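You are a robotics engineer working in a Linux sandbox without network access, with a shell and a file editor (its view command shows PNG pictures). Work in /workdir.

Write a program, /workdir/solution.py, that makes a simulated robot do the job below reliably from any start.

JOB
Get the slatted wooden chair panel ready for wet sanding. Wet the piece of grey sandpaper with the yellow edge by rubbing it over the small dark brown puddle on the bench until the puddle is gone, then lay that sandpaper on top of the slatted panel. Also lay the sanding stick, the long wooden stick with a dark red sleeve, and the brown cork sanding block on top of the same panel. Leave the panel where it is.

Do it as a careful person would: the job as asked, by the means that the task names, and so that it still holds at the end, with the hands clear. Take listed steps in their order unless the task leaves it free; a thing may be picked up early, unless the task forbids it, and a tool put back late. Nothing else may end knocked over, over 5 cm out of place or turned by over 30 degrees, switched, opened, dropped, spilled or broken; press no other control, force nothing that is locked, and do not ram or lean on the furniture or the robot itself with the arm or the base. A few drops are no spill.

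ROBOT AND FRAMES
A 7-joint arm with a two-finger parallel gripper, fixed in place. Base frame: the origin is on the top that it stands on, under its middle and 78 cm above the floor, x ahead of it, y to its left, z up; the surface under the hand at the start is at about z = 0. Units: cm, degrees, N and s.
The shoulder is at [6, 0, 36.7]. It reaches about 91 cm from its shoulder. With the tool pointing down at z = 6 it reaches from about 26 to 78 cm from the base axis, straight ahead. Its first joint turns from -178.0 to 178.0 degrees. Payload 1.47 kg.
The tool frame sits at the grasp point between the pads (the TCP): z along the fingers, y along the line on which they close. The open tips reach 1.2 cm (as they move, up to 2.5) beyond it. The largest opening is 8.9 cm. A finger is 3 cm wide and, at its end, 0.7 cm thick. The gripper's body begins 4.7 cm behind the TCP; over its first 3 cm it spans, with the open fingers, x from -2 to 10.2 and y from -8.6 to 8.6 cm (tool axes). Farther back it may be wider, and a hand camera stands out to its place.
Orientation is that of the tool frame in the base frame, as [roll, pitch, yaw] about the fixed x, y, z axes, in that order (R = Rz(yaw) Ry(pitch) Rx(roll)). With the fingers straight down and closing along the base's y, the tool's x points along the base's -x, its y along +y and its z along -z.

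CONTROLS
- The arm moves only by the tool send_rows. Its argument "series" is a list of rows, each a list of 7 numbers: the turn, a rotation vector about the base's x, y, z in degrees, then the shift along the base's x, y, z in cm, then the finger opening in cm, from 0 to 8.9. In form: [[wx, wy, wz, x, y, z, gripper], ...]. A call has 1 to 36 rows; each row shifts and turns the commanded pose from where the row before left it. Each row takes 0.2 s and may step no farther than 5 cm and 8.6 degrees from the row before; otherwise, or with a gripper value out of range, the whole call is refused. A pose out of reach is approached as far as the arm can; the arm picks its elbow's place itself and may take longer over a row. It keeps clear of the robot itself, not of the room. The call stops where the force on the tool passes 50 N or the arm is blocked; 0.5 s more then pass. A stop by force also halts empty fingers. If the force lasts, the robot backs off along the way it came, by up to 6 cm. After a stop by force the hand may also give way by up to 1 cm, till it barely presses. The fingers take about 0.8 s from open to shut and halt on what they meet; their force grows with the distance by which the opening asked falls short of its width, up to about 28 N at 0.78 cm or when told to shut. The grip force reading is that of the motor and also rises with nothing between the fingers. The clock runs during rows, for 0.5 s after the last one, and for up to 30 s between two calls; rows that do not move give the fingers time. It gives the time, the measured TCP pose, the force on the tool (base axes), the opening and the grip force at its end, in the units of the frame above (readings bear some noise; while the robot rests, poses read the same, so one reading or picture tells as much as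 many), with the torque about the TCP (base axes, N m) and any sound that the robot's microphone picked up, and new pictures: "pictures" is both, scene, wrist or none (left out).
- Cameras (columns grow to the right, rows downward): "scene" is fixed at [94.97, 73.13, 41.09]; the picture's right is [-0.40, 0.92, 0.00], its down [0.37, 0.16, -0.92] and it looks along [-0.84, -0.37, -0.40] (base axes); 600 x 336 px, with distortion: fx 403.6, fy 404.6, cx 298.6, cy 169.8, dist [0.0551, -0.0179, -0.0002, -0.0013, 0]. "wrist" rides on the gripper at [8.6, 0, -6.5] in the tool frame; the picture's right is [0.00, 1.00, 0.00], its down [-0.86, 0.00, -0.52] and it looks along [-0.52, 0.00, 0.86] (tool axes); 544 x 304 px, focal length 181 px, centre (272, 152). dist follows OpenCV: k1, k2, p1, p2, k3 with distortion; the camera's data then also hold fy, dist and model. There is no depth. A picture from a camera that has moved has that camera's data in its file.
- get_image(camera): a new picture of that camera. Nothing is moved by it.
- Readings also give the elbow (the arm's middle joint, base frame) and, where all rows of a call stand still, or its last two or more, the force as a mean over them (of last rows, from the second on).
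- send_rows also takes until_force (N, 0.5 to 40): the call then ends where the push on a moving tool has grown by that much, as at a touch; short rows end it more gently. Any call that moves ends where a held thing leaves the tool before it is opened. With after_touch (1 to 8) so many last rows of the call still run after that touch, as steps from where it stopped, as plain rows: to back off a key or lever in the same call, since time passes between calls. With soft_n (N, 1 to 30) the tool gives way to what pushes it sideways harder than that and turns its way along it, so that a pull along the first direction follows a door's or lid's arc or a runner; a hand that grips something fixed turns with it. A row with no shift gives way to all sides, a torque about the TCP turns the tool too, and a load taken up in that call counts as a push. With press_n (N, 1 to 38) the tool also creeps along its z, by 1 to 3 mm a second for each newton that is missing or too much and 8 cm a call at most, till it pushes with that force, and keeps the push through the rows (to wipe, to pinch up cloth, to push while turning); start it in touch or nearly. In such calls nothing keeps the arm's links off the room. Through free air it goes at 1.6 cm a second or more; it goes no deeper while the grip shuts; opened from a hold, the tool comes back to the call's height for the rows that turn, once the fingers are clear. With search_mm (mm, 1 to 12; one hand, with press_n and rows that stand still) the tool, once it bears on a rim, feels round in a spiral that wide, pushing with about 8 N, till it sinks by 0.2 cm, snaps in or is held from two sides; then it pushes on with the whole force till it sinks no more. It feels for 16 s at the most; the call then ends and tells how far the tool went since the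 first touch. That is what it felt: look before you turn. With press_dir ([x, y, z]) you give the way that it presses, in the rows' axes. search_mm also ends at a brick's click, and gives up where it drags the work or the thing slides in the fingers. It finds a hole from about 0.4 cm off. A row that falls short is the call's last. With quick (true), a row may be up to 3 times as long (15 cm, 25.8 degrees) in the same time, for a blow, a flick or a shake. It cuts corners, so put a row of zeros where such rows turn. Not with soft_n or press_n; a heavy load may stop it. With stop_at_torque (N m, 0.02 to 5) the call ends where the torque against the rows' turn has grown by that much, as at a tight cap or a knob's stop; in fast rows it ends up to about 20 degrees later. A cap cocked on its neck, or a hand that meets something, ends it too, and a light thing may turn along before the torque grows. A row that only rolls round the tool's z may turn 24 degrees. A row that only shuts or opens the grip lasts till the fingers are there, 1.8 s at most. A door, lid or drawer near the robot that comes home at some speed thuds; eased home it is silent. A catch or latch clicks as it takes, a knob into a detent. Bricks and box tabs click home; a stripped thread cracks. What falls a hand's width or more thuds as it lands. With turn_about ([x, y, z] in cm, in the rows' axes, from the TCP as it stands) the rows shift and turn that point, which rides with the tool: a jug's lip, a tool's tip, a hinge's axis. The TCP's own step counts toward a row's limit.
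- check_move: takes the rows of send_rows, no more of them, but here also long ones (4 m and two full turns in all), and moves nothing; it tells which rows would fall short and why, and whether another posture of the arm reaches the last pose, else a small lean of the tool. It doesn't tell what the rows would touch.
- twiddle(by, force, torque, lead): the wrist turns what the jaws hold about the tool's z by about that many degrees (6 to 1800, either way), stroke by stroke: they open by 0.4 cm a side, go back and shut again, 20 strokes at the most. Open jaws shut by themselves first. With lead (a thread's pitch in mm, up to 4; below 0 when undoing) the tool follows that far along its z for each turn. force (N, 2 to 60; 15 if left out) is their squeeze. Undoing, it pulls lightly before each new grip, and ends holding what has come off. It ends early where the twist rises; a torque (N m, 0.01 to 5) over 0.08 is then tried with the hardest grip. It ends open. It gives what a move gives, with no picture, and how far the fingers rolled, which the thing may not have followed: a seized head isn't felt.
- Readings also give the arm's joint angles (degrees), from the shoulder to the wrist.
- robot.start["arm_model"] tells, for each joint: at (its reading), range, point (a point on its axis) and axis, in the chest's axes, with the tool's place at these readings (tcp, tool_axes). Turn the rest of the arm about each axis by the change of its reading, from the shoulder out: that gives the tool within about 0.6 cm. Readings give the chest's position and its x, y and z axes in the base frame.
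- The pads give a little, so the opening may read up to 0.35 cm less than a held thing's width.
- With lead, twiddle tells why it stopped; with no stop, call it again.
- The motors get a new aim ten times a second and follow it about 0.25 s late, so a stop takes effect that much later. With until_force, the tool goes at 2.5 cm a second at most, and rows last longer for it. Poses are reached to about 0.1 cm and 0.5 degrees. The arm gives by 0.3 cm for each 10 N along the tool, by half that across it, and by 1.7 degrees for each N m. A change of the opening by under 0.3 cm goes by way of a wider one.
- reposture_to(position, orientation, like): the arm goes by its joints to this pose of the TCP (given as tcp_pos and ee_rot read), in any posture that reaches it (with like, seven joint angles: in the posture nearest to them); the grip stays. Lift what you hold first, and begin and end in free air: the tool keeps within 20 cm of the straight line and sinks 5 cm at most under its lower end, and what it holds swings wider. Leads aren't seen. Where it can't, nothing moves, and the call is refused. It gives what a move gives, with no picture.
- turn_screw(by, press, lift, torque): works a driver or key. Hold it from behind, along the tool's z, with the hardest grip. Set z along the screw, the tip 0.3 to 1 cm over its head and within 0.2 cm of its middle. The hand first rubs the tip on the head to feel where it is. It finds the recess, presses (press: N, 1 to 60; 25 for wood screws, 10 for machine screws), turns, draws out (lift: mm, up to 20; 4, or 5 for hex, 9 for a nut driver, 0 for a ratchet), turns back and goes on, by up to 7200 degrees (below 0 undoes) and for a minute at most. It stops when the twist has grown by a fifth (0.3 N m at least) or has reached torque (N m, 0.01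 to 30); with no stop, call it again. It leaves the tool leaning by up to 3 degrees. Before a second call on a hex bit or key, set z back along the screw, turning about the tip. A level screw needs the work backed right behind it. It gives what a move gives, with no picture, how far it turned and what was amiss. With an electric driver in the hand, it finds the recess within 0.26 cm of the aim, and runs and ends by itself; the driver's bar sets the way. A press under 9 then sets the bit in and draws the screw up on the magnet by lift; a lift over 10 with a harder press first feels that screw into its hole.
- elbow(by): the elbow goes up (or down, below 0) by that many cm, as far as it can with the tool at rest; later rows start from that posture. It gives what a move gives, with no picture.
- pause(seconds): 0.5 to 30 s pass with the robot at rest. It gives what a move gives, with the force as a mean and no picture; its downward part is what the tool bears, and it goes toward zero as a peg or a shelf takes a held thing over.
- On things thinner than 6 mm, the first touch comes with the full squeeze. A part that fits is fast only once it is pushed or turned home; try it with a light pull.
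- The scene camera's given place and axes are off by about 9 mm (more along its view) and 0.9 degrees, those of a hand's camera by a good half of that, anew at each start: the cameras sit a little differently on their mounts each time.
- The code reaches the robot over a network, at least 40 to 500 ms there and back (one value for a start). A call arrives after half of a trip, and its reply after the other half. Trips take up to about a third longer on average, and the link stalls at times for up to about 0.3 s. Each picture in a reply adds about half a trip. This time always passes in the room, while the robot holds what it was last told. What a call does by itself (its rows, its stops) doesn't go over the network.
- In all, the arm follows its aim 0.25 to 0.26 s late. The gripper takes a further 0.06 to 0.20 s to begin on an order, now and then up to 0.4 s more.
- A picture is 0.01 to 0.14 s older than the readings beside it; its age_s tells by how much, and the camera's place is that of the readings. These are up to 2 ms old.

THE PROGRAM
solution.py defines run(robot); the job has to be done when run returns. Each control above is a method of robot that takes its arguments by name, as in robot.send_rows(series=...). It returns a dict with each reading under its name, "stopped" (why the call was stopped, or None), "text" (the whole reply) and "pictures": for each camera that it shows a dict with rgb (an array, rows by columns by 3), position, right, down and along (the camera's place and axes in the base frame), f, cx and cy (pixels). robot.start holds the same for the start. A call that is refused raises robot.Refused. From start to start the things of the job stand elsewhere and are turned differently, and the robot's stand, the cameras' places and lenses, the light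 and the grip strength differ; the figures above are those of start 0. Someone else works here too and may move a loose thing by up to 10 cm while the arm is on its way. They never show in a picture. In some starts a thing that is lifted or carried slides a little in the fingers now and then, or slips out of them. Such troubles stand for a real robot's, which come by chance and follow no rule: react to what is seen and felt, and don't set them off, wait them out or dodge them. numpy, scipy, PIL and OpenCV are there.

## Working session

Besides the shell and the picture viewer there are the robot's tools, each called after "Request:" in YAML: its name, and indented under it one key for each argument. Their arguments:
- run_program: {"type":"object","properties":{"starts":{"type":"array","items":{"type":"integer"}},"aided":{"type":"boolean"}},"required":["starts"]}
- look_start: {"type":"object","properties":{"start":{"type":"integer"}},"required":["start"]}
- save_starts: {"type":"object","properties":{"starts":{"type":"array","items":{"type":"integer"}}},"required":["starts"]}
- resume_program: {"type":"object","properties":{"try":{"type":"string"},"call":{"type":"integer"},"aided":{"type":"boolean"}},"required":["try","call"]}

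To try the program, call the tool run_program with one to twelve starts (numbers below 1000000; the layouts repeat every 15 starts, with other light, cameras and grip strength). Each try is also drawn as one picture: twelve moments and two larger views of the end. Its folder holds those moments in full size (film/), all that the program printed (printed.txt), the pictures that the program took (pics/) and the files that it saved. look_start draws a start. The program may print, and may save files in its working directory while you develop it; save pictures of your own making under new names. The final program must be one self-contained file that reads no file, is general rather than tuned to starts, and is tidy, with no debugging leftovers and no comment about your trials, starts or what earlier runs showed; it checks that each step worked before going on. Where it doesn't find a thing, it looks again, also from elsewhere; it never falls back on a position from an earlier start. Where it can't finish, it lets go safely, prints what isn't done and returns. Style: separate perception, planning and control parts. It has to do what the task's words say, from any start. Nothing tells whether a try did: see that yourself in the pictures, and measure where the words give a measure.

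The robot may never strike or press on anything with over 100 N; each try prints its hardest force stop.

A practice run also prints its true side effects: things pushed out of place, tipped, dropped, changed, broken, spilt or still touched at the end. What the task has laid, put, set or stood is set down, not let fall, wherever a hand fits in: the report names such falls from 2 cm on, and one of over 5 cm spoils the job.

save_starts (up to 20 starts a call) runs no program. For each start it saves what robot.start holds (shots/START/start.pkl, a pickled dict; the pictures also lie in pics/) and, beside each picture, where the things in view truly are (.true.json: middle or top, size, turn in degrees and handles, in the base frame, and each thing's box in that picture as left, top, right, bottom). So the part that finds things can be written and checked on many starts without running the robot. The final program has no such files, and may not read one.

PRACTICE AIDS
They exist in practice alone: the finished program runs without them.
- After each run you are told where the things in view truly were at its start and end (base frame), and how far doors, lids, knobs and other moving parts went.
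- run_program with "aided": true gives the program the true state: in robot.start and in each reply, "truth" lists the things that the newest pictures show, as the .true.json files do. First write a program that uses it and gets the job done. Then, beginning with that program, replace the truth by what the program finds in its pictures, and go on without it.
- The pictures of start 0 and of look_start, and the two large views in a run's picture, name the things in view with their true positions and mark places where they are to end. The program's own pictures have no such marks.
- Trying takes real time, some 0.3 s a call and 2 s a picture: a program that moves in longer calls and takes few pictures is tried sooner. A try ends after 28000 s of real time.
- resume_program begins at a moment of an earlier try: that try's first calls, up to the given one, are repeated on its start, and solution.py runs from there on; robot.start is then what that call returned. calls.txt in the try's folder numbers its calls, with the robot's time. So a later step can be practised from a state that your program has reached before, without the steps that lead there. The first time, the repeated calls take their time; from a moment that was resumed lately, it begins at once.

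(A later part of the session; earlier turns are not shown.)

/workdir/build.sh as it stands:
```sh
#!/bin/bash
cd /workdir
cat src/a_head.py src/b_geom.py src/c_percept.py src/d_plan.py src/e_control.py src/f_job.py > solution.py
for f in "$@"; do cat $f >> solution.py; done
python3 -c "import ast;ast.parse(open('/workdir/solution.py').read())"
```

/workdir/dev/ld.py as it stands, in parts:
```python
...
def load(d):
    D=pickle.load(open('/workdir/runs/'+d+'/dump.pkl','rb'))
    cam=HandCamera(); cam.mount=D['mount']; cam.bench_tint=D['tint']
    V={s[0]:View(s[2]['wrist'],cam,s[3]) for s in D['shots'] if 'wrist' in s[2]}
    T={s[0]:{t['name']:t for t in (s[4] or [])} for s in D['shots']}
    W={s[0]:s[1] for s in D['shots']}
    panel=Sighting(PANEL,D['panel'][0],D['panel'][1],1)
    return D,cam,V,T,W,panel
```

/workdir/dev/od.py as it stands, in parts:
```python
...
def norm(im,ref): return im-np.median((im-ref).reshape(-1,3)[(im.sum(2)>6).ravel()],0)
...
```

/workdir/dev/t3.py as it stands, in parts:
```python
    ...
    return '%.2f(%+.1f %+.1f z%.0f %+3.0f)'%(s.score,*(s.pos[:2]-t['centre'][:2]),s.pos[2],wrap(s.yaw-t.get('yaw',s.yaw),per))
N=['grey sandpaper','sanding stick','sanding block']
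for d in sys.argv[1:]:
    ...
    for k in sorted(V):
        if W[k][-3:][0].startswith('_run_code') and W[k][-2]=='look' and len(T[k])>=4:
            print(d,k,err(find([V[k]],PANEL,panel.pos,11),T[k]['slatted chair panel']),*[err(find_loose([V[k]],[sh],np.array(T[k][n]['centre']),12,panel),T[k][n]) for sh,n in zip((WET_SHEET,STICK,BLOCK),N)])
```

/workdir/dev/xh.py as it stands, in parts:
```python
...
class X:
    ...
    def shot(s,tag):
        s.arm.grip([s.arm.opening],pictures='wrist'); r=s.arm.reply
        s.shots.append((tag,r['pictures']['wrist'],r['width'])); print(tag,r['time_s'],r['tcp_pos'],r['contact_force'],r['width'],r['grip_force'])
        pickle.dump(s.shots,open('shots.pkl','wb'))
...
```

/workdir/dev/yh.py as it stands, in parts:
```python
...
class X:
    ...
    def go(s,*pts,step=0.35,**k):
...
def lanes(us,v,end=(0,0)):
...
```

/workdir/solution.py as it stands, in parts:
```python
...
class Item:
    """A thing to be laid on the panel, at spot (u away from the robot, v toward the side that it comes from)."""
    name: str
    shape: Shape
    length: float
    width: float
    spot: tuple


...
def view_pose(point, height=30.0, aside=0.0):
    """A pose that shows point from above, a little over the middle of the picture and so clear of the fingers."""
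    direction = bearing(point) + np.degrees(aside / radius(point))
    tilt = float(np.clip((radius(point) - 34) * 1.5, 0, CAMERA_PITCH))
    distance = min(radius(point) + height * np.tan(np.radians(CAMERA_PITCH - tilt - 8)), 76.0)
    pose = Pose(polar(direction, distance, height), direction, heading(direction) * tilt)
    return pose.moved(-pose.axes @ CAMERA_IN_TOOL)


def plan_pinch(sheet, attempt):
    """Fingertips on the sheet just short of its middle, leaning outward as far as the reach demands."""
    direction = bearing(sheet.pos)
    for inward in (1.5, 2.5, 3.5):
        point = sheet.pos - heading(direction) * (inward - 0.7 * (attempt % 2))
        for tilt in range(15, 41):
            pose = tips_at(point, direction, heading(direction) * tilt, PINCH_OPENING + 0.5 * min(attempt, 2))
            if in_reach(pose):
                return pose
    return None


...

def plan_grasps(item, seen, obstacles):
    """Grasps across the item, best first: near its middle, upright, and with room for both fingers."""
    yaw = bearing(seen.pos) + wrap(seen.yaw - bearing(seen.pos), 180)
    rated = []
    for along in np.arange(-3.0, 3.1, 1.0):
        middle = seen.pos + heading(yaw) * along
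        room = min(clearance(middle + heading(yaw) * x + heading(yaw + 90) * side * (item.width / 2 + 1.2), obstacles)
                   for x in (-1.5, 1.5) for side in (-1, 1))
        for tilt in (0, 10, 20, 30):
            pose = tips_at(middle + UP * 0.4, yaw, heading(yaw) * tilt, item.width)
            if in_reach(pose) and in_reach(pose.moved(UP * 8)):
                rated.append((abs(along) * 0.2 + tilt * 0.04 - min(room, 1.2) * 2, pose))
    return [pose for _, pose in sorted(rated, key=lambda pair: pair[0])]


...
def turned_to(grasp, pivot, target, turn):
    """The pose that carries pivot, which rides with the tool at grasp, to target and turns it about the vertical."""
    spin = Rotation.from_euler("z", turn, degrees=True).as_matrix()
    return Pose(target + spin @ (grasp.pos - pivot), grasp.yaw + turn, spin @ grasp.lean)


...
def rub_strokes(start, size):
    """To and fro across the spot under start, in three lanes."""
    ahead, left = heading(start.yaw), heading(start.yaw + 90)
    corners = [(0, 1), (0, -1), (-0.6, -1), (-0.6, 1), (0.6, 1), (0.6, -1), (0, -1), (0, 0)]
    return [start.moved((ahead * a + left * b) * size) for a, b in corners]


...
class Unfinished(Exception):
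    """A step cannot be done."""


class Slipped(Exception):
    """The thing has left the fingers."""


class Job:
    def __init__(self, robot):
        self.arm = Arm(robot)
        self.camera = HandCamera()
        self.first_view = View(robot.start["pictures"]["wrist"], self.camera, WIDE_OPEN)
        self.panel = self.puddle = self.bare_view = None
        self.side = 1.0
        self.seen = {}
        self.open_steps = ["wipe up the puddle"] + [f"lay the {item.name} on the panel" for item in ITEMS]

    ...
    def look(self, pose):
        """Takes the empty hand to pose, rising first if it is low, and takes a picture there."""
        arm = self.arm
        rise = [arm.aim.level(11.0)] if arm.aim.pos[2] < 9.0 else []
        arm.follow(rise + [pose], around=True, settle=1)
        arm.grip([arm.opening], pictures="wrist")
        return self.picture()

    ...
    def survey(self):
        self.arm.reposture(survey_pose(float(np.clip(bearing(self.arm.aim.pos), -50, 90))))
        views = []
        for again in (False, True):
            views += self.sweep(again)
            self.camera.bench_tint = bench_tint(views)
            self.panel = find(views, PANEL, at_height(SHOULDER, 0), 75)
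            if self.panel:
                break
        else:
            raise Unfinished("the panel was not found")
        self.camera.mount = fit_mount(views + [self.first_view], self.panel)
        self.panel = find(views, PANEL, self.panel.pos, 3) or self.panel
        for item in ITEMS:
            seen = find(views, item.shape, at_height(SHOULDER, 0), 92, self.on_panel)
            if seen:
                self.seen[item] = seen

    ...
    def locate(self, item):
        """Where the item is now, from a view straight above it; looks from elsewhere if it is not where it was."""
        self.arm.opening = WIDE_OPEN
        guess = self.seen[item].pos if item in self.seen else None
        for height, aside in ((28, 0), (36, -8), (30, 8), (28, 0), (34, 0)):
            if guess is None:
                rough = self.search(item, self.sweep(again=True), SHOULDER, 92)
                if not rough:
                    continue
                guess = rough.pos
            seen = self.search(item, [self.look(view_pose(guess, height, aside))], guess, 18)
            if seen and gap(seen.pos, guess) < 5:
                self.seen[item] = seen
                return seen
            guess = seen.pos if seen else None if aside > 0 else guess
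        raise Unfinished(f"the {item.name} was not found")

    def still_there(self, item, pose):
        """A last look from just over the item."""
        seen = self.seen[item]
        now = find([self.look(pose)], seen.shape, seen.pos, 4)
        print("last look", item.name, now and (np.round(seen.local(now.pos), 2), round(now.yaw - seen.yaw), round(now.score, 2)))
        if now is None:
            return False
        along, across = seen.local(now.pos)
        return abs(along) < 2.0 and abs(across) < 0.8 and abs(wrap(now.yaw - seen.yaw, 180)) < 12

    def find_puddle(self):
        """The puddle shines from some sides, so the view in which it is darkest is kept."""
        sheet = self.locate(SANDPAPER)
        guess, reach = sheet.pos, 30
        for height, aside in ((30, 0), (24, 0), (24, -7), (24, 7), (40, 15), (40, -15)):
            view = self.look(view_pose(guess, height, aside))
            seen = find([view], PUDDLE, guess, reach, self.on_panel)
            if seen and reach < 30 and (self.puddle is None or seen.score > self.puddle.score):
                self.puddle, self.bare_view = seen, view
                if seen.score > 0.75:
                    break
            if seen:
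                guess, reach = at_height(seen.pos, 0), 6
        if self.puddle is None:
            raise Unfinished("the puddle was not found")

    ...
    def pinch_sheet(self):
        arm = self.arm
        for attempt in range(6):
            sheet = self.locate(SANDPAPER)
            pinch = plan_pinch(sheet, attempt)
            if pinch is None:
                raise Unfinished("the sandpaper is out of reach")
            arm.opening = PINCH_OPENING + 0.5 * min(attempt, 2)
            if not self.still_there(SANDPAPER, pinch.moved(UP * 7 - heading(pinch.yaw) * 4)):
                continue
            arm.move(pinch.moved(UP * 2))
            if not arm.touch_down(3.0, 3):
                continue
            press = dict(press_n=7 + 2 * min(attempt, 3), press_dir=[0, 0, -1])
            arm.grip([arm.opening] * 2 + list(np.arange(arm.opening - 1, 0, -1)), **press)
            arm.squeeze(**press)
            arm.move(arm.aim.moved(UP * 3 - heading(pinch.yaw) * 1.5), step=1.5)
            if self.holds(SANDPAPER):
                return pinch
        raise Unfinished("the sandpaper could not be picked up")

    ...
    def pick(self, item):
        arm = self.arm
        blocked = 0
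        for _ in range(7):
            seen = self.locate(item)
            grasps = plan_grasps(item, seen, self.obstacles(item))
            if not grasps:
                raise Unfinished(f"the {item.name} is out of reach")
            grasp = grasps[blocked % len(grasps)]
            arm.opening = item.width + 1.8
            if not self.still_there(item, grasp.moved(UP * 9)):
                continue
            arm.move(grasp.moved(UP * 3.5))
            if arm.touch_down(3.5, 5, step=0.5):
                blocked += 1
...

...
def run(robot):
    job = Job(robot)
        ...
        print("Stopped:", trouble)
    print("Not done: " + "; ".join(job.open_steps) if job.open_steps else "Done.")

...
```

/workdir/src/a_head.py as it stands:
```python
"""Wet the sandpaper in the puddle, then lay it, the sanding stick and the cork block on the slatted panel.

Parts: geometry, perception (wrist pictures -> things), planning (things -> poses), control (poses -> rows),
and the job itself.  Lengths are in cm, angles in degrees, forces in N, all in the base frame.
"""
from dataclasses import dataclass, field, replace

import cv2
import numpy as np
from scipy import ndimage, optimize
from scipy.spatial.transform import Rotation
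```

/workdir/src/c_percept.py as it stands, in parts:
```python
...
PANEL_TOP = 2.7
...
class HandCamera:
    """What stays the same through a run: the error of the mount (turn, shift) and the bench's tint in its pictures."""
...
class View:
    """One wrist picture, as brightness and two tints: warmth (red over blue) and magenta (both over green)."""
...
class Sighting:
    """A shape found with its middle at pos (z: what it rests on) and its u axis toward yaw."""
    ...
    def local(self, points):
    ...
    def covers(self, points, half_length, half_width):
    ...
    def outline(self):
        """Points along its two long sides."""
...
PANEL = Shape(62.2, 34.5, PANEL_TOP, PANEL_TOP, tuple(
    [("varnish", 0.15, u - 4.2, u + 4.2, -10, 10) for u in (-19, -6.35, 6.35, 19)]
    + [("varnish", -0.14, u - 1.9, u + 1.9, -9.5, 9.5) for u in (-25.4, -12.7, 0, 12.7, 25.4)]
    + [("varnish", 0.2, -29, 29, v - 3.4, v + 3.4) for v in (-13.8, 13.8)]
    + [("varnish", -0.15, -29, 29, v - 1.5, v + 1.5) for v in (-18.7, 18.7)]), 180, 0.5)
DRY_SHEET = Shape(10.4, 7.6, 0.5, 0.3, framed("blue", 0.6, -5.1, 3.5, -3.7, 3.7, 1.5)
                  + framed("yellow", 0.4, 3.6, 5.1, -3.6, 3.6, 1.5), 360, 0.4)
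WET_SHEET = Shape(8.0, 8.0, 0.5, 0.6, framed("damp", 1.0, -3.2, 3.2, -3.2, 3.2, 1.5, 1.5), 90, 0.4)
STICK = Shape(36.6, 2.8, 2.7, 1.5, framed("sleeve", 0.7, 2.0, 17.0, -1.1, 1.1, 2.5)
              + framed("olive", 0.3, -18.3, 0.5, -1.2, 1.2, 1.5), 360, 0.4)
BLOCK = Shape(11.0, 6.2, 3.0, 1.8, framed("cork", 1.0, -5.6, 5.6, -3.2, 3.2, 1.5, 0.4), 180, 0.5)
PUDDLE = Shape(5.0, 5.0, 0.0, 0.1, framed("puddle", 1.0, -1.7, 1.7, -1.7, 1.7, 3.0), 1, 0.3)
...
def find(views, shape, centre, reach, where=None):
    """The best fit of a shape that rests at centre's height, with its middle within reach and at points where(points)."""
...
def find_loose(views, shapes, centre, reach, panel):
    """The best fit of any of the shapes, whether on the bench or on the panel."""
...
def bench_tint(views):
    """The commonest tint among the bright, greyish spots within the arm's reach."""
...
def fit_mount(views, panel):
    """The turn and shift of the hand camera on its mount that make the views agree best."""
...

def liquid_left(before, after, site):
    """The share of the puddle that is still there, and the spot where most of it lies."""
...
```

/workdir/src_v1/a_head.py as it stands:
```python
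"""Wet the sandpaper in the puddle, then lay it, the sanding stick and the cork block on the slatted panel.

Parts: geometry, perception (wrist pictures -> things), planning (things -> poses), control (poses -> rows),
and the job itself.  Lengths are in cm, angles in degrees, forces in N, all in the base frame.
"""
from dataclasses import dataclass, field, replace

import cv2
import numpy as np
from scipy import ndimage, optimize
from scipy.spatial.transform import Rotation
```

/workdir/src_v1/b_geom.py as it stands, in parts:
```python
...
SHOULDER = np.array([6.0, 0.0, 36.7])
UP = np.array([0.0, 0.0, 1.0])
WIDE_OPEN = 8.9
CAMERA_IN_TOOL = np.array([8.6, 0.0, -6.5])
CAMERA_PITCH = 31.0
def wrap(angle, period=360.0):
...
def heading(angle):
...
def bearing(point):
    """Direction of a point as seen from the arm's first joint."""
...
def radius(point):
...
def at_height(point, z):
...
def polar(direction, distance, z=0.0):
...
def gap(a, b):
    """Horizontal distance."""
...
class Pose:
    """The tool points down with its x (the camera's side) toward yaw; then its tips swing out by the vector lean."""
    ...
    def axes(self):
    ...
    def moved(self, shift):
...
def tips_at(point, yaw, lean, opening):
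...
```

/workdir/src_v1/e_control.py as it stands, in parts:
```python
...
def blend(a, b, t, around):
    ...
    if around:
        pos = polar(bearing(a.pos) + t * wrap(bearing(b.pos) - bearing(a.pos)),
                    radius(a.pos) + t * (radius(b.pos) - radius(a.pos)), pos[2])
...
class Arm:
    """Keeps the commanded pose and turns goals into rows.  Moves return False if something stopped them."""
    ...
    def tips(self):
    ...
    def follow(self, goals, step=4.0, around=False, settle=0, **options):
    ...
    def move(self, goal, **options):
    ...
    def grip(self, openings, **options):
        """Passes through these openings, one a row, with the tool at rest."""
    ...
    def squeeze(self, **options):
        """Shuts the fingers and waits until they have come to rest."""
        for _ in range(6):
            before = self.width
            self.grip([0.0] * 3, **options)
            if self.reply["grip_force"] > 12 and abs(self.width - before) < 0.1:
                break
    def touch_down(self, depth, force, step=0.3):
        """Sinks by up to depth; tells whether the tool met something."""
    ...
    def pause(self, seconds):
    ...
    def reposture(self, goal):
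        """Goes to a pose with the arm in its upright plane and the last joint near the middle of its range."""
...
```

```bash
cd /workdir; cat > src/d_plan.py <<'E'
# ---------------------------------------------------------------------------------------------------- planning

ARM_SPAN, WRIST_TO_TCP, WRIST_OFFSET = 64.9, 24.7, 7.6
FINGER_ROOM = 0.9


@dataclass(frozen=True)
class Item:
    """A thing to be laid on the panel, at spot (u away from the robot, v toward the side that it comes from)."""
    name: str
    shape: Shape
    spot: tuple


SANDPAPER = Item("sandpaper", DRY_SHEET, (6.35, -8.5))
SANDING_STICK = Item("sanding stick", STICK, (0.0, 2.0))
SANDING_BLOCK = Item("sanding block", BLOCK, (-6.35, 10.0))
ITEMS = (SANDPAPER, SANDING_STICK, SANDING_BLOCK)


def in_reach(pose, margin=1.0):
    z = pose.axes[:, 2]
    flange = pose.pos - WRIST_TO_TCP * z - SHOULDER
    along = flange @ z
    return np.hypot(along, np.linalg.norm(flange - along * z) - WRIST_OFFSET) < ARM_SPAN - margin


def survey_pose(direction, distance=42.0, tilt=CAMERA_PITCH):
    return Pose(polar(direction, distance, 38.0), direction, heading(direction) * tilt)


FIRST_SURVEY = [survey_pose(d) for d in range(-50, 91, 35)]
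WIDE_SURVEY = [survey_pose(d, 52.0) for d in range(100, -81, -36)] + [survey_pose(d, 45.0, 5.0) for d in range(-80, 101, 45)]


def view_pose(point, height=30.0, aside=0.0):
    """A pose that shows point from above, a little over the middle of the picture and so clear of the fingers."""
    direction = bearing(point) + np.degrees(aside / radius(point))
    tilt = float(np.clip((radius(point) - 34) * 1.5, 0, CAMERA_PITCH))
    distance = min(radius(point) + height * np.tan(np.radians(CAMERA_PITCH - tilt - 8)), 76.0)
    pose = Pose(polar(direction, distance, height), direction, heading(direction) * tilt)
    return pose.moved(-pose.axes @ CAMERA_IN_TOOL)


def clearance(points, obstacles):
    return min((other.distance(points).min() for other in obstacles), default=np.inf)


def free_side(site, yaw, obstacles):
    """The level direction across yaw in which there is most room round site."""
    return max((heading(yaw + 90), heading(yaw - 90)),
               key=lambda side: sum(clearance(site + side * d, obstacles) for d in (4, 10)))


def plan_pinch(sheet, opening, misses):
    """Fingertips on the sheet just short of its middle, leaning outward as far as the reach demands."""
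    direction = bearing(sheet.pos)
    for inward in (1.5, 2.5, 3.5):
        point = sheet.pos - heading(direction) * (inward - 0.7 * (misses % 2))
        for tilt in range(17, 41):
            pose = tips_at(point, direction, heading(direction) * tilt, opening)
            if in_reach(pose):
                return pose
    return None


def plan_grasp(seen, obstacles, misses):
    """A grasp across the thing, near its middle and upright if possible, and the room that its fingers have there."""
    yaw = bearing(seen.pos) + wrap(seen.yaw - bearing(seen.pos), 180)
    ahead, across = heading(yaw), heading(yaw + 90)
    fingers = np.array([ahead * x + across * y * (seen.shape.width / 2 + FINGER_ROOM + 0.7) for x in (-1.5, 1.5) for y in (-1, 1)])
    wanted = (0.0, 2.0, -2.0)[misses % 3]
    rated = []
    for along, aside, tilt in product(range(-3, 4), (0.0, -0.4, 0.4), (0, 10, 20, 30)):
        middle = seen.pos + ahead * along + across * aside
        pose = tips_at(middle + UP * 0.4, yaw, ahead * tilt, seen.shape.width)
        if in_reach(pose) and in_reach(pose.moved(UP * 8)):
            room = clearance(middle + fingers, obstacles)
            rated.append((abs(along - wanted) * 0.2 + abs(aside) + tilt * 0.04 - min(room, 0.9) * 2, pose, room))
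    return min(rated, key=lambda option: option[0])[1:] if rated else (None, 0.0)


def plan_spot(item, panel, source):
    """The item as it is to lie on the panel.  What is laid first lies farthest from source."""
    panel = replace(panel, yaw=bearing(panel.pos) + wrap(panel.yaw - bearing(panel.pos), 180))
    u, v = item.spot
    return Sighting(item.shape, at_height(panel.point(u, v * np.sign(panel.local(source)[1])), PANEL_TOP), panel.yaw, 1.0)


def turned_to(grasp, pivot, target, turn):
    """The pose that carries pivot, which rides with the tool at grasp, to target and turns it about the vertical."""
    spin = Rotation.from_euler("z", turn, degrees=True).as_matrix()
    return Pose(target + spin @ (grasp.pos - pivot), grasp.yaw + turn, spin @ grasp.lean)


def plan_set_down(grasp, seen, spot):
    """The pose that lays the grasped thing at spot, by the smaller turn that the wrist allows."""
    turn = wrap(spot.yaw - seen.yaw, 180)
    options = [turned_to(grasp, seen.pos, spot.pos, t) for t in (turn, turn - 180 * np.sign(turn))]
    return min(options, key=lambda pose: abs(pose.twist) > 120)


def highest_under(seen, target, turn, obstacles):
    """The height of the tallest thing that is passed over on the straight way from seen to target."""
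    way = np.vstack([replace(seen, pos=seen.pos + t * (target - seen.pos), yaw=seen.yaw + t * turn).outline()
                     for t in np.linspace(0, 1, 30)])
    return max([PANEL_TOP] + [other.top for other in obstacles if other.distance(way).min() < 1.0])


def lies_on(panel, seen):
    """Whether the thing lies wholly within the slatted part of the panel."""
    return bool(panel.covers(seen.outline(), 25.0, PANEL.width / 2).all())


def rub_strokes(start, size):
    """To and fro across the spot under start, in three lanes."""
    ahead, left = heading(start.yaw), heading(start.yaw + 90)
    corners = [(0, 1), (0, -1), (-0.6, -1), (-0.6, 1), (0.6, 1), (0.6, -1), (0, 0)]
    return [start.moved((ahead * a + left * b) * size) for a, b in corners]


def run_up(site, side, wanted, obstacles):
    """The start of a stroke over site toward side: up to wanted before it, as far as the sheet has room."""
    starts = [site - side * d for d in np.arange(wanted, 0, -1.0)]
    return next((start for start in starts if clearance(start, obstacles) > 5.0), site)


E
python3 - <<'E'
p='/workdir/src/e_control.py'; s=open(p).read()
s=s.replace("t * wrap(bearing(b.pos) - bearing(a.pos))","t * (bearing(b.pos) - bearing(a.pos))")
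s=s.replace('''            if self.reply["grip_force"] > 12 and abs''','''            if self.reply["grip_force"] > 3 and abs''')
s=s.replace("for _ in range(6):\n            before","for _ in range(4):\n            before")
open(p,'w').write(s)
p='/workdir/src/a_head.py'; s=open(p).read()
s=s.replace("from dataclasses import dataclass, field, replace\n","from dataclasses import dataclass, field, replace\nfrom itertools import product\n")
open(p,'w').write(s)
E
cat > src/f_job.py <<'E'
# --------------------------------------------------------------------------------------------------------- job

DOWN = [0, 0, -1]
LOOSE_OPENING = 1.0
SHEET_HANG, CARRY_LIFT = 3.8, 1.7
FEW_DROPS, MOST_LIQUID_LEFT = 0.07, 0.15
ATTEMPTS = 14


class Unfinished(Exception):
    """A step cannot be done."""


class Missed(Exception):
    """The thing did not come into the fingers."""


class Slipped(Exception):
    """The thing has left the fingers."""


class Bench:
    """Takes the hand camera round and keeps track of where things are."""

    def __init__(self, arm):
        self.arm = arm
        self.camera = HandCamera()
        self.panel = self.puddle = self.bare_view = None
        self.seen = {}
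        self.shapes = {item: [item.shape] for item in ITEMS}

    def picture(self, with_sheet=False):
        return View(self.arm.reply["pictures"]["wrist"], self.camera, self.arm.width, with_sheet)

    def look(self, pose, opening=WIDE_OPEN):
        """Takes the empty hand to pose, rising first if it is low, and takes a picture there."""
        arm = self.arm
        if arm.aim.pos[2] < 11.0:
            arm.move(arm.aim.level(13.0))
        arm.opening = opening
        arm.move(pose, around=True, settle=1)
        arm.grip([opening], pictures="wrist")
        return self.picture()

    def obstacles(self, item, above=-1.0):
        """All known things but this item whose tops are above that height."""
        things = [self.panel] + [seen for other, seen in self.seen.items() if other is not item]
        return [seen for seen in things if seen.top > above]

    def search(self, item, views, centre=SHOULDER, reach=92):
        """Notes where the views show the item, if they do."""
        seen = find_loose(views, self.shapes[item], centre, reach, self.panel)
        if seen:
            self.seen[item] = seen
        return seen

    def survey(self):
        start_view = self.picture()
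        self.arm.reposture(survey_pose(float(np.clip(bearing(self.arm.aim.pos), -50, 90))))
        views = []
        for poses in (FIRST_SURVEY, WIDE_SURVEY):
            views += [self.look(pose) for pose in poses]
            self.camera.bench_tint = bench_tint(views)
            self.panel = find(views, PANEL, at_height(SHOULDER, 0), 75)
            if self.panel:
                break
        else:
            raise Unfinished("the panel was not found")
        self.camera.mount = fit_mount(views + [start_view], self.panel)
        self.panel = find(views, PANEL, self.panel.pos, 3) or self.panel
        for item in ITEMS:
            self.search(item, views)

    def locate(self, item):
        """Where the item is now, seen from straight above; if it is not where it was, it is sought from elsewhere."""
        for lost in (item not in self.seen, True):
            if lost and not self.search(item, [self.look(pose) for pose in WIDE_SURVEY]):
                continue
            for height, aside in ((28, 0), (30, 0), (36, -8), (32, 8)):
                guess = self.seen[item].pos
                seen = self.search(item, [self.look(view_pose(guess, height + guess[2], aside))], guess, 20)
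                if seen and gap(seen.pos, guess) < 5:
                    return seen
        raise Unfinished(f"the {item.name} was not found")

    def still_there(self, seen, pose, opening):
        """A last look from just over the thing."""
        now = find([self.look(pose, opening)], seen.shape, seen.pos, 4)
        if now is None:
            return False
        along, across = seen.local(now.pos)
        if seen.shape is WET_SHEET:
            return np.hypot(along, across) < 2.0
        return abs(along) < 2.0 and abs(across) < 0.8 and abs(wrap(now.yaw - seen.yaw, 180)) < 12

    def find_puddle(self):
        """The puddle shines from some sides, so the view in which it is darkest is kept."""
        guess, reach = self.locate(SANDPAPER).pos, 35
        for height, aside in ((30, 0), (24, 0), (24, -7), (24, 7), (40, 15), (40, -15), (30, 0), (24, 0)):
            view = self.look(view_pose(guess, height, aside))
            seen = find([view], PUDDLE, at_height(guess, 0), reach, lambda points: self.panel.distance(points) > 2)
            if seen and gap(seen.pos, guess) < 4 and (self.puddle is None or seen.score > self.puddle.score):
                self.puddle, self.bare_view = seen, view
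                if seen.score > 0.75:
                    break
            if seen:
                guess, reach = seen.pos, 6
        if self.puddle is None:
            raise Unfinished("the puddle was not found")

    def inspect_panel(self, items):
        """Looks at the panel anew and returns those of the items that lie on it."""
        view = self.look(view_pose(self.panel.pos, 42))
        self.panel = find([view], PANEL, self.panel.pos, 11) or self.panel
        found = {item: self.search(item, [view], self.seen[item].pos, 12) for item in items}
        return {item for item, seen in found.items() if seen and lies_on(self.panel, seen)}


class Job:
    def __init__(self, robot):
        self.arm = Arm(robot)
        self.bench = Bench(self.arm)
        self.refused = robot.Refused
        self.liquid, self.wiped = 1.0, False
        self.laid = set()

    def spot(self, item):
        bench = self.bench
        return plan_spot(item, bench.panel, bench.puddle.pos if bench.puddle else SHOULDER + heading(0) * 60)

    def holds(self, item):
        return self.arm.width > (0.07 if item is SANDPAPER else 0.9)

    def confirm_hold(self, item):
        self.arm.squeeze()
        if not self.holds(item):
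            raise Slipped

    def carry(self, item, goals, **options):
        """Follows the goals with the item in hand.  If something stops the arm, the item is put down there."""
        if not self.arm.follow(goals, **options):
            self.confirm_hold(item)
            self.let_go()
            raise Slipped
        if not self.holds(item):
            raise Slipped

    def let_go(self):
        """Sets down what the fingers may hold, and takes the hand up."""
        arm = self.arm
        if arm.opening < 1.5:
            if arm.width > 0.07:
                arm.touch_down(max(arm.tips[2], 0) + 0.5, 2.5)
            arm.grip([arm.width + 0.5] + [min(max(arm.width + 1.6, 4.0), WIDE_OPEN)] * 2)
        arm.move(arm.aim.moved(UP * 5), step=1.5)

    # Sandpaper

    def pinch_sheet(self, sheet, misses):
        """Presses two fingertips on the sheet and draws them together, so that a fold rises between them."""
        arm = self.arm
        opening = 4.5 + 0.5 * min(misses, 2)
        pinch = plan_pinch(sheet, opening, misses)
        if pinch is None:
            raise Unfinished("the sandpaper is out of reach")
        if not self.bench.still_there(sheet, pinch.moved(UP * 7 - heading(pinch.yaw) * 4), opening):
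            raise Missed
        arm.move(pinch.moved(UP * 3.5))
        if not arm.touch_down(4.5, 3):
            raise Missed
        press = dict(press_n=7 + 2 * min(misses, 3), press_dir=DOWN)
        arm.grip([opening] * 2 + list(np.arange(opening - 1, 0, -1)), **press)
        arm.squeeze(**press)
        arm.move(arm.aim.moved(UP * 3 - heading(pinch.yaw) * 1.5), step=1.5)
        if not self.holds(SANDPAPER):
            raise Missed
        return pinch

    def lower_sheet(self, pinch, point, height):
        """Carries the pinched sheet at that height and sets it down on point, as flat as it lay when it was taken."""
        arm = self.arm
        yaw = bearing(point)
        down = tips_at(point, yaw, heading(yaw) * np.linalg.norm(pinch.lean), 0)
        level = down.pos[2] - point[2] + height
        self.carry(SANDPAPER, [arm.aim.level(level), down.level(level), down.moved(UP * 1.5)], step=3.0)
        arm.touch_down(2.2 + point[2], 1.5)
        self.confirm_hold(SANDPAPER)

    def draw_sheet(self, start, end):
        """A slow stroke with the fold loose between the fingers, since a squeezed sheet takes up less."""
        arm = self.arm
        low = arm.aim.moved(UP * 0.2)
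        start, end = (low.moved(at_height(point - arm.tips, 0)) for point in (start, end))
        arm.grip([LOOSE_OPENING] * 2)
        arm.move(low)
        arm.pause(3)
        arm.move(start, step=0.35)
        arm.move(end, step=0.12)
        arm.move(arm.aim.moved(-UP * 0.15))
        self.confirm_hold(SANDPAPER)

    def wipe_puddle(self, pinch):
        """Rubs the puddle and draws the sheet off it, then goes over what is left for as long as that helps."""
        arm, bench = self.arm, self.bench
        site, obstacles = bench.puddle.pos, bench.obstacles(SANDPAPER)
        side = free_side(site, bearing(site), obstacles)
        self.lower_sheet(pinch, site, max(arm.tips[2], 3.0))
        bench.shapes[SANDPAPER] = [DRY_SHEET, WET_SHEET]
        self.carry(SANDPAPER, rub_strokes(arm.aim, 2.5), step=0.8, press_n=2, press_dir=DOWN)
        self.draw_sheet(run_up(site, side, 5, obstacles), site + side * 10)
        for passes_left in range(4, -1, -1):
            lifted = arm.aim.moved(UP * 4)
            beside = lifted.moved(at_height(site - arm.tips, 0) + side * 11 - heading(lifted.yaw) * 2)
            self.carry(SANDPAPER, [lifted, beside], step=2.0, settle=1, pictures="wrist")
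            before = self.liquid
            self.liquid, rest = liquid_left(bench.bare_view, bench.picture(with_sheet=True), site)
            if self.liquid < FEW_DROPS or before - 0.01 < self.liquid < MOST_LIQUID_LEFT or not passes_left:
                break
            start = run_up(rest, side, 8, obstacles)
            self.lower_sheet(pinch, start, 4.0)
            self.draw_sheet(start, rest + side * 10)
        self.wiped = True

    def bring_sheet(self, sheet, misses):
        arm, spot = self.arm, self.spot(SANDPAPER)
        pinch = self.pinch_sheet(sheet, misses)
        if not self.wiped:
            self.wipe_puddle(pinch)
        floor = highest_under(replace(sheet, pos=arm.tips), spot.pos, 0, self.bench.obstacles(SANDPAPER))
        self.lower_sheet(pinch, spot.pos, floor + SHEET_HANG)
        arm.grip([1.0, 2.0, 3.0, 4.0, 4.0])
        arm.move(arm.aim.moved(UP * 5), step=1.0)

    # Stick and block

    def draw_clear(self, seen, obstacles):
        """Presses on a thing with shut fingers and draws it away from its neighbour, to make room for a finger."""
        arm = self.arm
        away = free_side(seen.pos, seen.yaw, obstacles)
        top = tips_at(at_height(seen.pos, seen.top), bearing(seen.pos), np.zeros(3), 0)
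        self.bench.look(top.moved(UP * 6), 0.0)
        arm.move(top.moved(UP * 2))
        if arm.touch_down(3.0, 3):
            arm.move(arm.aim.moved(away * 3), step=0.4, press_n=6, press_dir=DOWN)

    def pick(self, item, seen, misses):
        arm, width = self.arm, item.shape.width
        obstacles = self.bench.obstacles(item, above=seen.pos[2] + 1.0)
        grasp, room = plan_grasp(seen, obstacles, misses)
        if grasp is None:
            raise Unfinished(f"the {item.name} is out of reach")
        if room < 0.4 and misses % 2:
            self.draw_clear(seen, obstacles)
            raise Missed
        if not self.bench.still_there(seen, grasp.moved(UP * 9), width + 2 * FINGER_ROOM):
            raise Missed
        arm.move(grasp.moved(UP * 4.5))
        if arm.touch_down(4.5, 4, step=0.5):
            arm.move(arm.aim.moved(UP * 0.4))
        arm.squeeze()
        if abs(arm.width - width) > 0.7:
            arm.grip([min(max(arm.width, width) + 2 * FINGER_ROOM, WIDE_OPEN)] * 2)
            raise Missed
        return arm.aim

    def bring_tool(self, item, seen, misses):
        arm, spot = self.arm, self.spot(item)
        grasp = self.pick(item, seen, misses)
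        down = plan_set_down(grasp, seen, spot)
        floor = highest_under(seen, spot.pos, down.yaw - grasp.yaw, self.bench.obstacles(item))
        level = down.pos[2] - PANEL_TOP + floor + CARRY_LIFT
        self.carry(item, [grasp.level(level)], step=1.5)
        self.carry(item, [down.level(level)], step=2.5)
        arm.touch_down(arm.tips[2], 5)
        if not self.holds(item):
            raise Slipped
        arm.grip([arm.width + 0.5] + [item.shape.width + 1.6] * 2)
        arm.move(arm.aim.moved(UP * 5), step=1.5)

    # The whole job

    def lies_well(self, item, seen):
        """Whether the item lies on the panel, clear of the others and of the spots kept for them."""
        others = [self.bench.seen[other] if other in self.laid else self.spot(other) for other in ITEMS if other is not item]
        return lies_on(self.bench.panel, seen) and clearance(seen.outline(), others) > 0

    def bring(self, item):
        """Looks for the item and takes it to its spot, again and again until a look shows it there."""
        bench = self.bench
        if item is SANDPAPER and bench.puddle is None:
            bench.find_puddle()
        misses = 0
        for _ in range(ATTEMPTS):
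            seen = bench.locate(item)
            if self.lies_well(item, seen) and (self.wiped or item is not SANDPAPER):
                self.laid.add(item)
                return
            try:
                if item is SANDPAPER:
                    self.bring_sheet(seen, misses)
                else:
                    self.bring_tool(item, seen, misses)
                bench.seen[item] = self.spot(item)
            except Missed:
                misses += 1
            except Slipped:
                bench.seen[item] = replace(seen, pos=at_height(self.arm.tips, 0))
        raise Unfinished(f"the {item.name} could not be brought onto the panel")

    def attempt(self, step, *arguments):
        """Runs a step; if it cannot be finished, says why and lets go."""
        try:
            step(*arguments)
        except (Unfinished, self.refused) as trouble:
            print("Trouble:", trouble)
            self.let_go()

    def do(self):
        self.attempt(self.bench.survey)
        for _ in range(2 if self.bench.panel else 0):
            for item in ITEMS:
                if item not in self.laid:
                    self.attempt(self.bring, item)
            self.laid = self.bench.inspect_panel(self.laid)
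            if len(self.laid) == len(ITEMS):
                break

    def not_done(self):
        steps = ["wipe up the puddle"] if self.liquid > MOST_LIQUID_LEFT else []
        return steps + [f"lay the {item.name} on the panel" for item in ITEMS if item not in self.laid]


def run(robot):
    job = Job(robot)
    job.attempt(job.do)
    print("Not done: " + "; ".join(job.not_done()) if job.not_done() else "Done.")
E
cat > dev/hook.py <<'E'


import pickle, traceback
_run = run
_SKIP = ('call', '_send', 'follow', 'run', 'do', '<module>', 'attempt', '_run_code', '_run_module_as_main', 'move')
class _Spy:
    def __init__(s, robot):
        s._r = robot; s.start = robot.start; s.Refused = robot.Refused; s.n = 0; s.log = open('log.txt', 'w'); s.shots = []
    def note(s, *a):
        s.log.write('   # ' + ' '.join(map(str, a)) + '\n'); s.log.flush()
    def __getattr__(s, name):
        f = getattr(s._r, name)
        def call(**k):
            r = f(**k); s.n += 1
            who = [fr.name for fr in traceback.extract_stack() if fr.name not in _SKIP][-4:]
            T = ' '.join('%s%s%s' % (t['name'][-5:], t['centre'], ('y%d t%d' % (t['yaw'], t['tilt'])) if 'yaw' in t else '') for t in r.get('truth', []) if t['name'] in ('grey sandpaper', 'sanding stick', 'sanding block')) if r.get('pictures') else ''
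            s.log.write('%d t%s %s p%s F%s w%s g%s %s %s %s\n' % (s.n, r.get('time_s'), '/'.join(who), r.get('tcp_pos'), r.get('contact_force'), r.get('width'), r.get('grip_force'), str(r.get('stopped') or '')[8:70], r.get('sound', ''), T)); s.log.flush()
            if r.get('pictures'): s.shots.append((s.n, who, r['pictures'], r.get('width'), r.get('truth'), r.get('tcp_pos')))
            return r
        return call
def _fmt(r):
    if isinstance(r, Sighting): return 'L%.0f %s y%.0f s%.2f' % (r.shape.length, r.pos.round(1), r.yaw, r.score)
    if isinstance(r, tuple): return ' '.join(_fmt(x) for x in r)
    if isinstance(r, Pose): return 'pose%s y%.0f l%.0f' % (r.pos.round(1), r.yaw, np.linalg.norm(r.lean))
    return str(np.round(r, 3)) if isinstance(r, (float, np.ndarray)) else str(r)
def run(robot):
    spy = _Spy(robot); init = Job.__init__; jobs = []; G = globals(); events = []
    def spy_init(self, r): init(self, r); jobs.append(self)
    Job.__init__ = spy_init
    def traced(f, name):
        def g(*a, **k):
            try: r = f(*a, **k)
            except Exception as e:
                spy.note(name, 'raised', repr(e)); events.append('%s:%s@%d' % (name, type(e).__name__, spy.n)); raise
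            if r is not None or name in ('find_loose',): spy.note(name, _fmt(r))
            if name == 'liquid_left': events.append('left%.3f' % r[0])
            return r
        return g
    old = {n: G[n] for n in ('find_loose', 'liquid_left', 'plan_grasp', 'plan_pinch', 'highest_under')}
    for n in old: G[n] = traced(old[n], n)
    meth = [(c, n, getattr(c, n)) for c, n in ((Job, 'bring_sheet'), (Job, 'bring_tool'), (Job, 'lies_well'), (Bench, 'still_there'))]
    for c, n, f in meth: setattr(c, n, traced(f, n))
    try:
        _run(spy)
        b = jobs[0].bench
        if b.puddle: b.look(view_pose(b.puddle.pos, 24)); b.look(view_pose(b.panel.pos, 42))
    finally:
        Job.__init__ = init; j = jobs[0].bench; G.update(old)
        for c, n, f in meth: setattr(c, n, f)
        print(' '.join(events))
        pickle.dump(dict(shots=spy.shots, start=robot.start['pictures'], mount=j.camera.mount, tint=j.camera.bench_tint,
                         panel=j.panel and (j.panel.pos, j.panel.yaw), puddle=j.puddle and j.puddle.pos, bare=j.bare_view and j.bare_view.picture), open('dump.pkl', 'wb'))
E
python3 dev/t3.py 016_start0 016_start4 016_start9; ./build.sh dev/hook.py
```

```text
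016_start0 74 0.51(-0.2 +0.1 z0  +0)    NONE             0.65(+0.6 -0.4 z0  +1)    NONE            
016_start0 89 0.50(+0.0 -0.1 z0  +1)    NONE             0.79(+0.2 -0.7 z3  +0) 0.52(+3.0 +0.6 z0 -52)
016_start0 104    NONE                NONE             0.75(+0.2 -0.8 z3  +0) 0.84(-0.1 -0.4 z3  -3)
016_start0 106    NONE                NONE                NONE                NONE            
016_start0 108 0.71(-0.2 -0.1 z0  +0)    NONE             0.82(+0.2 -0.5 z3  +0) 0.86(+0.1 -0.3 z3  -2)
016_start4 87    NONE                NONE             0.48(+0.6 -0.6 z0  +1)    NONE            
016_start4 102    NONE                NONE             0.79(+0.1 -0.9 z3  +0) 0.97(+1.0 -1.1 z0  -1)
016_start4 149    NONE                NONE             0.78(+0.0 -0.6 z3  +0) 0.95(+0.0 -0.4 z3  -0)
016_start4 151    NONE                NONE                NONE                NONE            
016_start4 153 0.70(-0.1 -0.1 z0  +0)    NONE             0.80(+0.1 -0.5 z3  +1) 0.91(+0.1 -0.4 z3  -2)
016_start9 83 0.54(-0.2 -0.1 z0  +0)    NONE             0.67(+0.5 -0.6 z0  +2)    NONE            
016_start9 98 0.51(+0.0 -0.1 z0  +0)    NONE             0.81(+0.1 -0.7 z3  +0) 0.60(+0.9 -1.0 z0  +4)
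016_start9 113    NONE                NONE             0.79(+0.1 -0.6 z3  +0) 0.89(-0.1 -0.4 z3  -1)
016_start9 115    NONE                NONE                NONE                NONE            
016_start9 117 0.72(+0.0 -0.1 z0  +0)    NONE             0.82(+0.1 -0.5 z3  +1) 0.88(+0.1 -0.3 z3  -1)
```

```bash
cd /workdir; cat > dev/truthsheet.py <<'E'

_search = Bench.search
def _truth_search(self, item, views, centre=SHOULDER, reach=92):
    if item is SANDPAPER and len(self.shapes[item]) > 1:
        t = [t for t in self.arm.reply.get('truth', []) if t['name'] == 'grey sandpaper']
        if not t: return None
        p = np.array(t[0]['centre']); p[2] = PANEL_TOP if self.panel.distance(p) == 0 else 0
        self.seen[item] = Sighting(WET_SHEET, p, 0, 1); return self.seen[item]
    return _search(self, item, views, centre, reach)
Bench.search = _truth_search
_st = Bench.still_there
def _still(self, seen, pose, opening):
    r = _st(self, seen, pose, opening)
    return r or seen.shape is WET_SHEET
Bench.still_there = _still
E
cat > dev/dropsheet.py <<'E'

_lower = Job.lower_sheet
DROPS = [0.02, 0.25, 0.3, 0.35]
def _drop(self, pinch, point, height):
    if point[2] > 1 and DROPS:
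        t = DROPS.pop(0); arm = self.arm
        goal = arm.tips + t * (point - arm.tips); yaw = bearing(goal)
        arm.move(tips_at(at_height(goal, height), yaw, heading(yaw) * np.linalg.norm(pinch.lean), 0), step=3)
        arm.grip([3.0] * 5); arm.grip([0.0] * 3)
        raise Slipped
    return _lower(self, pinch, point, height)
Job.lower_sheet = _drop
E
./build.sh dev/truthsheet.py dev/dropsheet.py dev/hook.py
```

```text
(no output)
```

Request:
run_program:
  starts: [0,4,8,13]
  aided: true

```text
start 0: the program ran to its end; ended at 341 s after 146 calls; force stops 0; side effects: none; picture: runs/025_start0/film.png
truly, at the start (base frame, cm): grey sandpaper middle [49.0, 63.6, 0.2], its own corners [[51.4, 70.0, 0.4], [44.2, 67.3, 0.2], [46.9, 57.9, 1.1], [54.2, 59.6, 0.0]], 100% lying open; slatted chair panel middle [10.0, 45.8, 1.4], turned 92.0 degrees; sanding stick middle [35.3, 51.8, 1.4], turned -82.0 degrees; sanding block middle [39.9, 16.6, 1.5], turned -8.0 degrees
truly, at the end (base frame, cm): grey sandpaper middle [1.2, 55.2, 4.1], its own corners [[-1.1, 61.3, 4.7], [-1.8, 53.9, 2.7], [2.5, 50.4, 3.6], [4.6, 54.5, 3.9]], 49% lying open; slatted chair panel middle [10.0, 45.8, 1.4], turned 92.0 degrees; sanding stick middle [12.1, 45.8, 4.1], turned -88.0 degrees; sanding block middle [20.5, 39.9, 4.2], turned 92.0 degrees
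Done.
left0.009 bring_sheet:Slipped@46 bring_sheet:Slipped@60 bring_sheet:Slipped@74 bring_sheet:Slipped@88

start 4: the program ran to its end; ended at 342 s after 145 calls; force stops 0; side effects: none; picture: runs/025_start4/film.png
truly, at the start (base frame, cm): grey sandpaper middle [59.0, 63.6, 0.2], its own corners [[61.4, 70.0, 0.4], [54.2, 67.3, 0.2], [56.9, 57.9, 1.1], [64.2, 59.6, 0.0]], 100% lying open; slatted chair panel middle [20.0, 45.8, 1.4], turned 92.0 degrees; sanding stick middle [46.2, 50.7, 1.4], turned -80.0 degrees; sanding block middle [49.0, 23.3, 1.5], turned -46.0 degrees
truly, at the end (base frame, cm): grey sandpaper middle [10.8, 53.5, 4.0], its own corners [[15.1, 56.6, 3.0], [11.0, 51.5, 5.8], [9.8, 48.4, 3.8], [7.1, 54.3, 2.7]], 48% lying open; slatted chair panel middle [19.9, 45.8, 1.4], turned 92.0 degrees; sanding stick middle [22.0, 46.0, 4.1], turned -87.0 degrees; sanding block middle [30.1, 39.8, 4.2], turned 92.0 degrees
Done.
left0.036 bring_sheet:Slipped@46 bring_sheet:Slipped@59 bring_sheet:Slipped@72 bring_sheet:Slipped@86

start 8: the program ran to its end; ended at 291 s after 127 calls; force stops 0; side effects: none; picture: runs/025_start8/film.png
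truly, at the start (base frame, cm): grey sandpaper middle [62.0, 28.0, 0.2], its own corners [[68.2, 30.9, 0.4], [61.2, 34.1, 0.2], [56.4, 25.5, 1.1], [62.8, 21.5, 0.0]], 100% lying open; slatted chair panel middle [21.7, 43.0, 1.4], turned 47.0 degrees; sanding stick middle [48.5, 28.5, 1.4], turned 51.0 degrees; sanding block middle [24.5, 8.0, 1.5], turned -94.0 degrees; crumpled sandpaper scrap middle [58.3, -0.4, 0.4], its own corners [[59.9, 0.0, 0.1], [57.7, 1.1, 0.0], [56.6, -0.9, 0.0], [59.1, -1.8, 0.1]], 100% lying open; crumpled paper scrap middle [63.6, 0.9, 0.6], its own corners [[65.8, 3.4, 0.3], [61.9, 4.2, 0.4], [61.4, -2.0, 0.0], [66.0, -2.4, 0.1]], 100% lying open
truly, at the end (base frame, cm): grey sandpaper middle [22.5, 45.3, 3.5], its own corners [[27.5, 49.5, 4.7], [20.8, 48.4, 3.3], [17.5, 43.0, 2.8], [23.4, 42.4, 3.7]], 60% lying open; slatted chair panel middle [21.7, 43.0, 1.4], turned 47.0 degrees; sanding stick middle [23.3, 41.2, 4.1], turned 44.0 degrees; sanding block middle [25.1, 31.4, 4.2], turned -133.0 degrees
Done.
left0.042 bring_sheet:Slipped@45 bring_sheet:Slipped@58 bring_sheet:Slipped@72 bring_sheet:Slipped@86

start 13: the program ran to its end; ended at 314 s after 142 calls; force stops 0; side effects: none; picture: runs/025_start13/film.png
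truly, at the start (base frame, cm): grey sandpaper middle [54.0, 63.6, 0.2], its own corners [[56.4, 70.0, 0.4], [49.2, 67.3, 0.2], [51.9, 57.9, 1.1], [59.2, 59.6, 0.0]], 100% lying open; slatted chair panel middle [15.0, 45.8, 1.4], turned 92.0 degrees; sanding stick middle [36.2, 32.8, 1.4], turned -90.0 degrees; sanding block middle [47.7, 20.9, 1.5], turned 37.0 degrees
truly, at the end (base frame, cm): grey sandpaper middle [6.7, 53.9, 4.2], its own corners [[4.9, 60.0, 2.9], [4.2, 53.1, 3.9], [6.9, 48.6, 6.3], [9.7, 52.1, 3.8]], 50% lying open; slatted chair panel middle [15.0, 45.8, 1.4], turned 92.0 degrees; sanding stick middle [17.7, 46.2, 4.1], turned -89.0 degrees; sanding block middle [25.3, 39.9, 4.2], turned 92.0 degrees
Done.
left0.020 bring_sheet:Slipped@46 bring_sheet:Slipped@59 bring_sheet:Slipped@72 bring_sheet:Slipped@86
```

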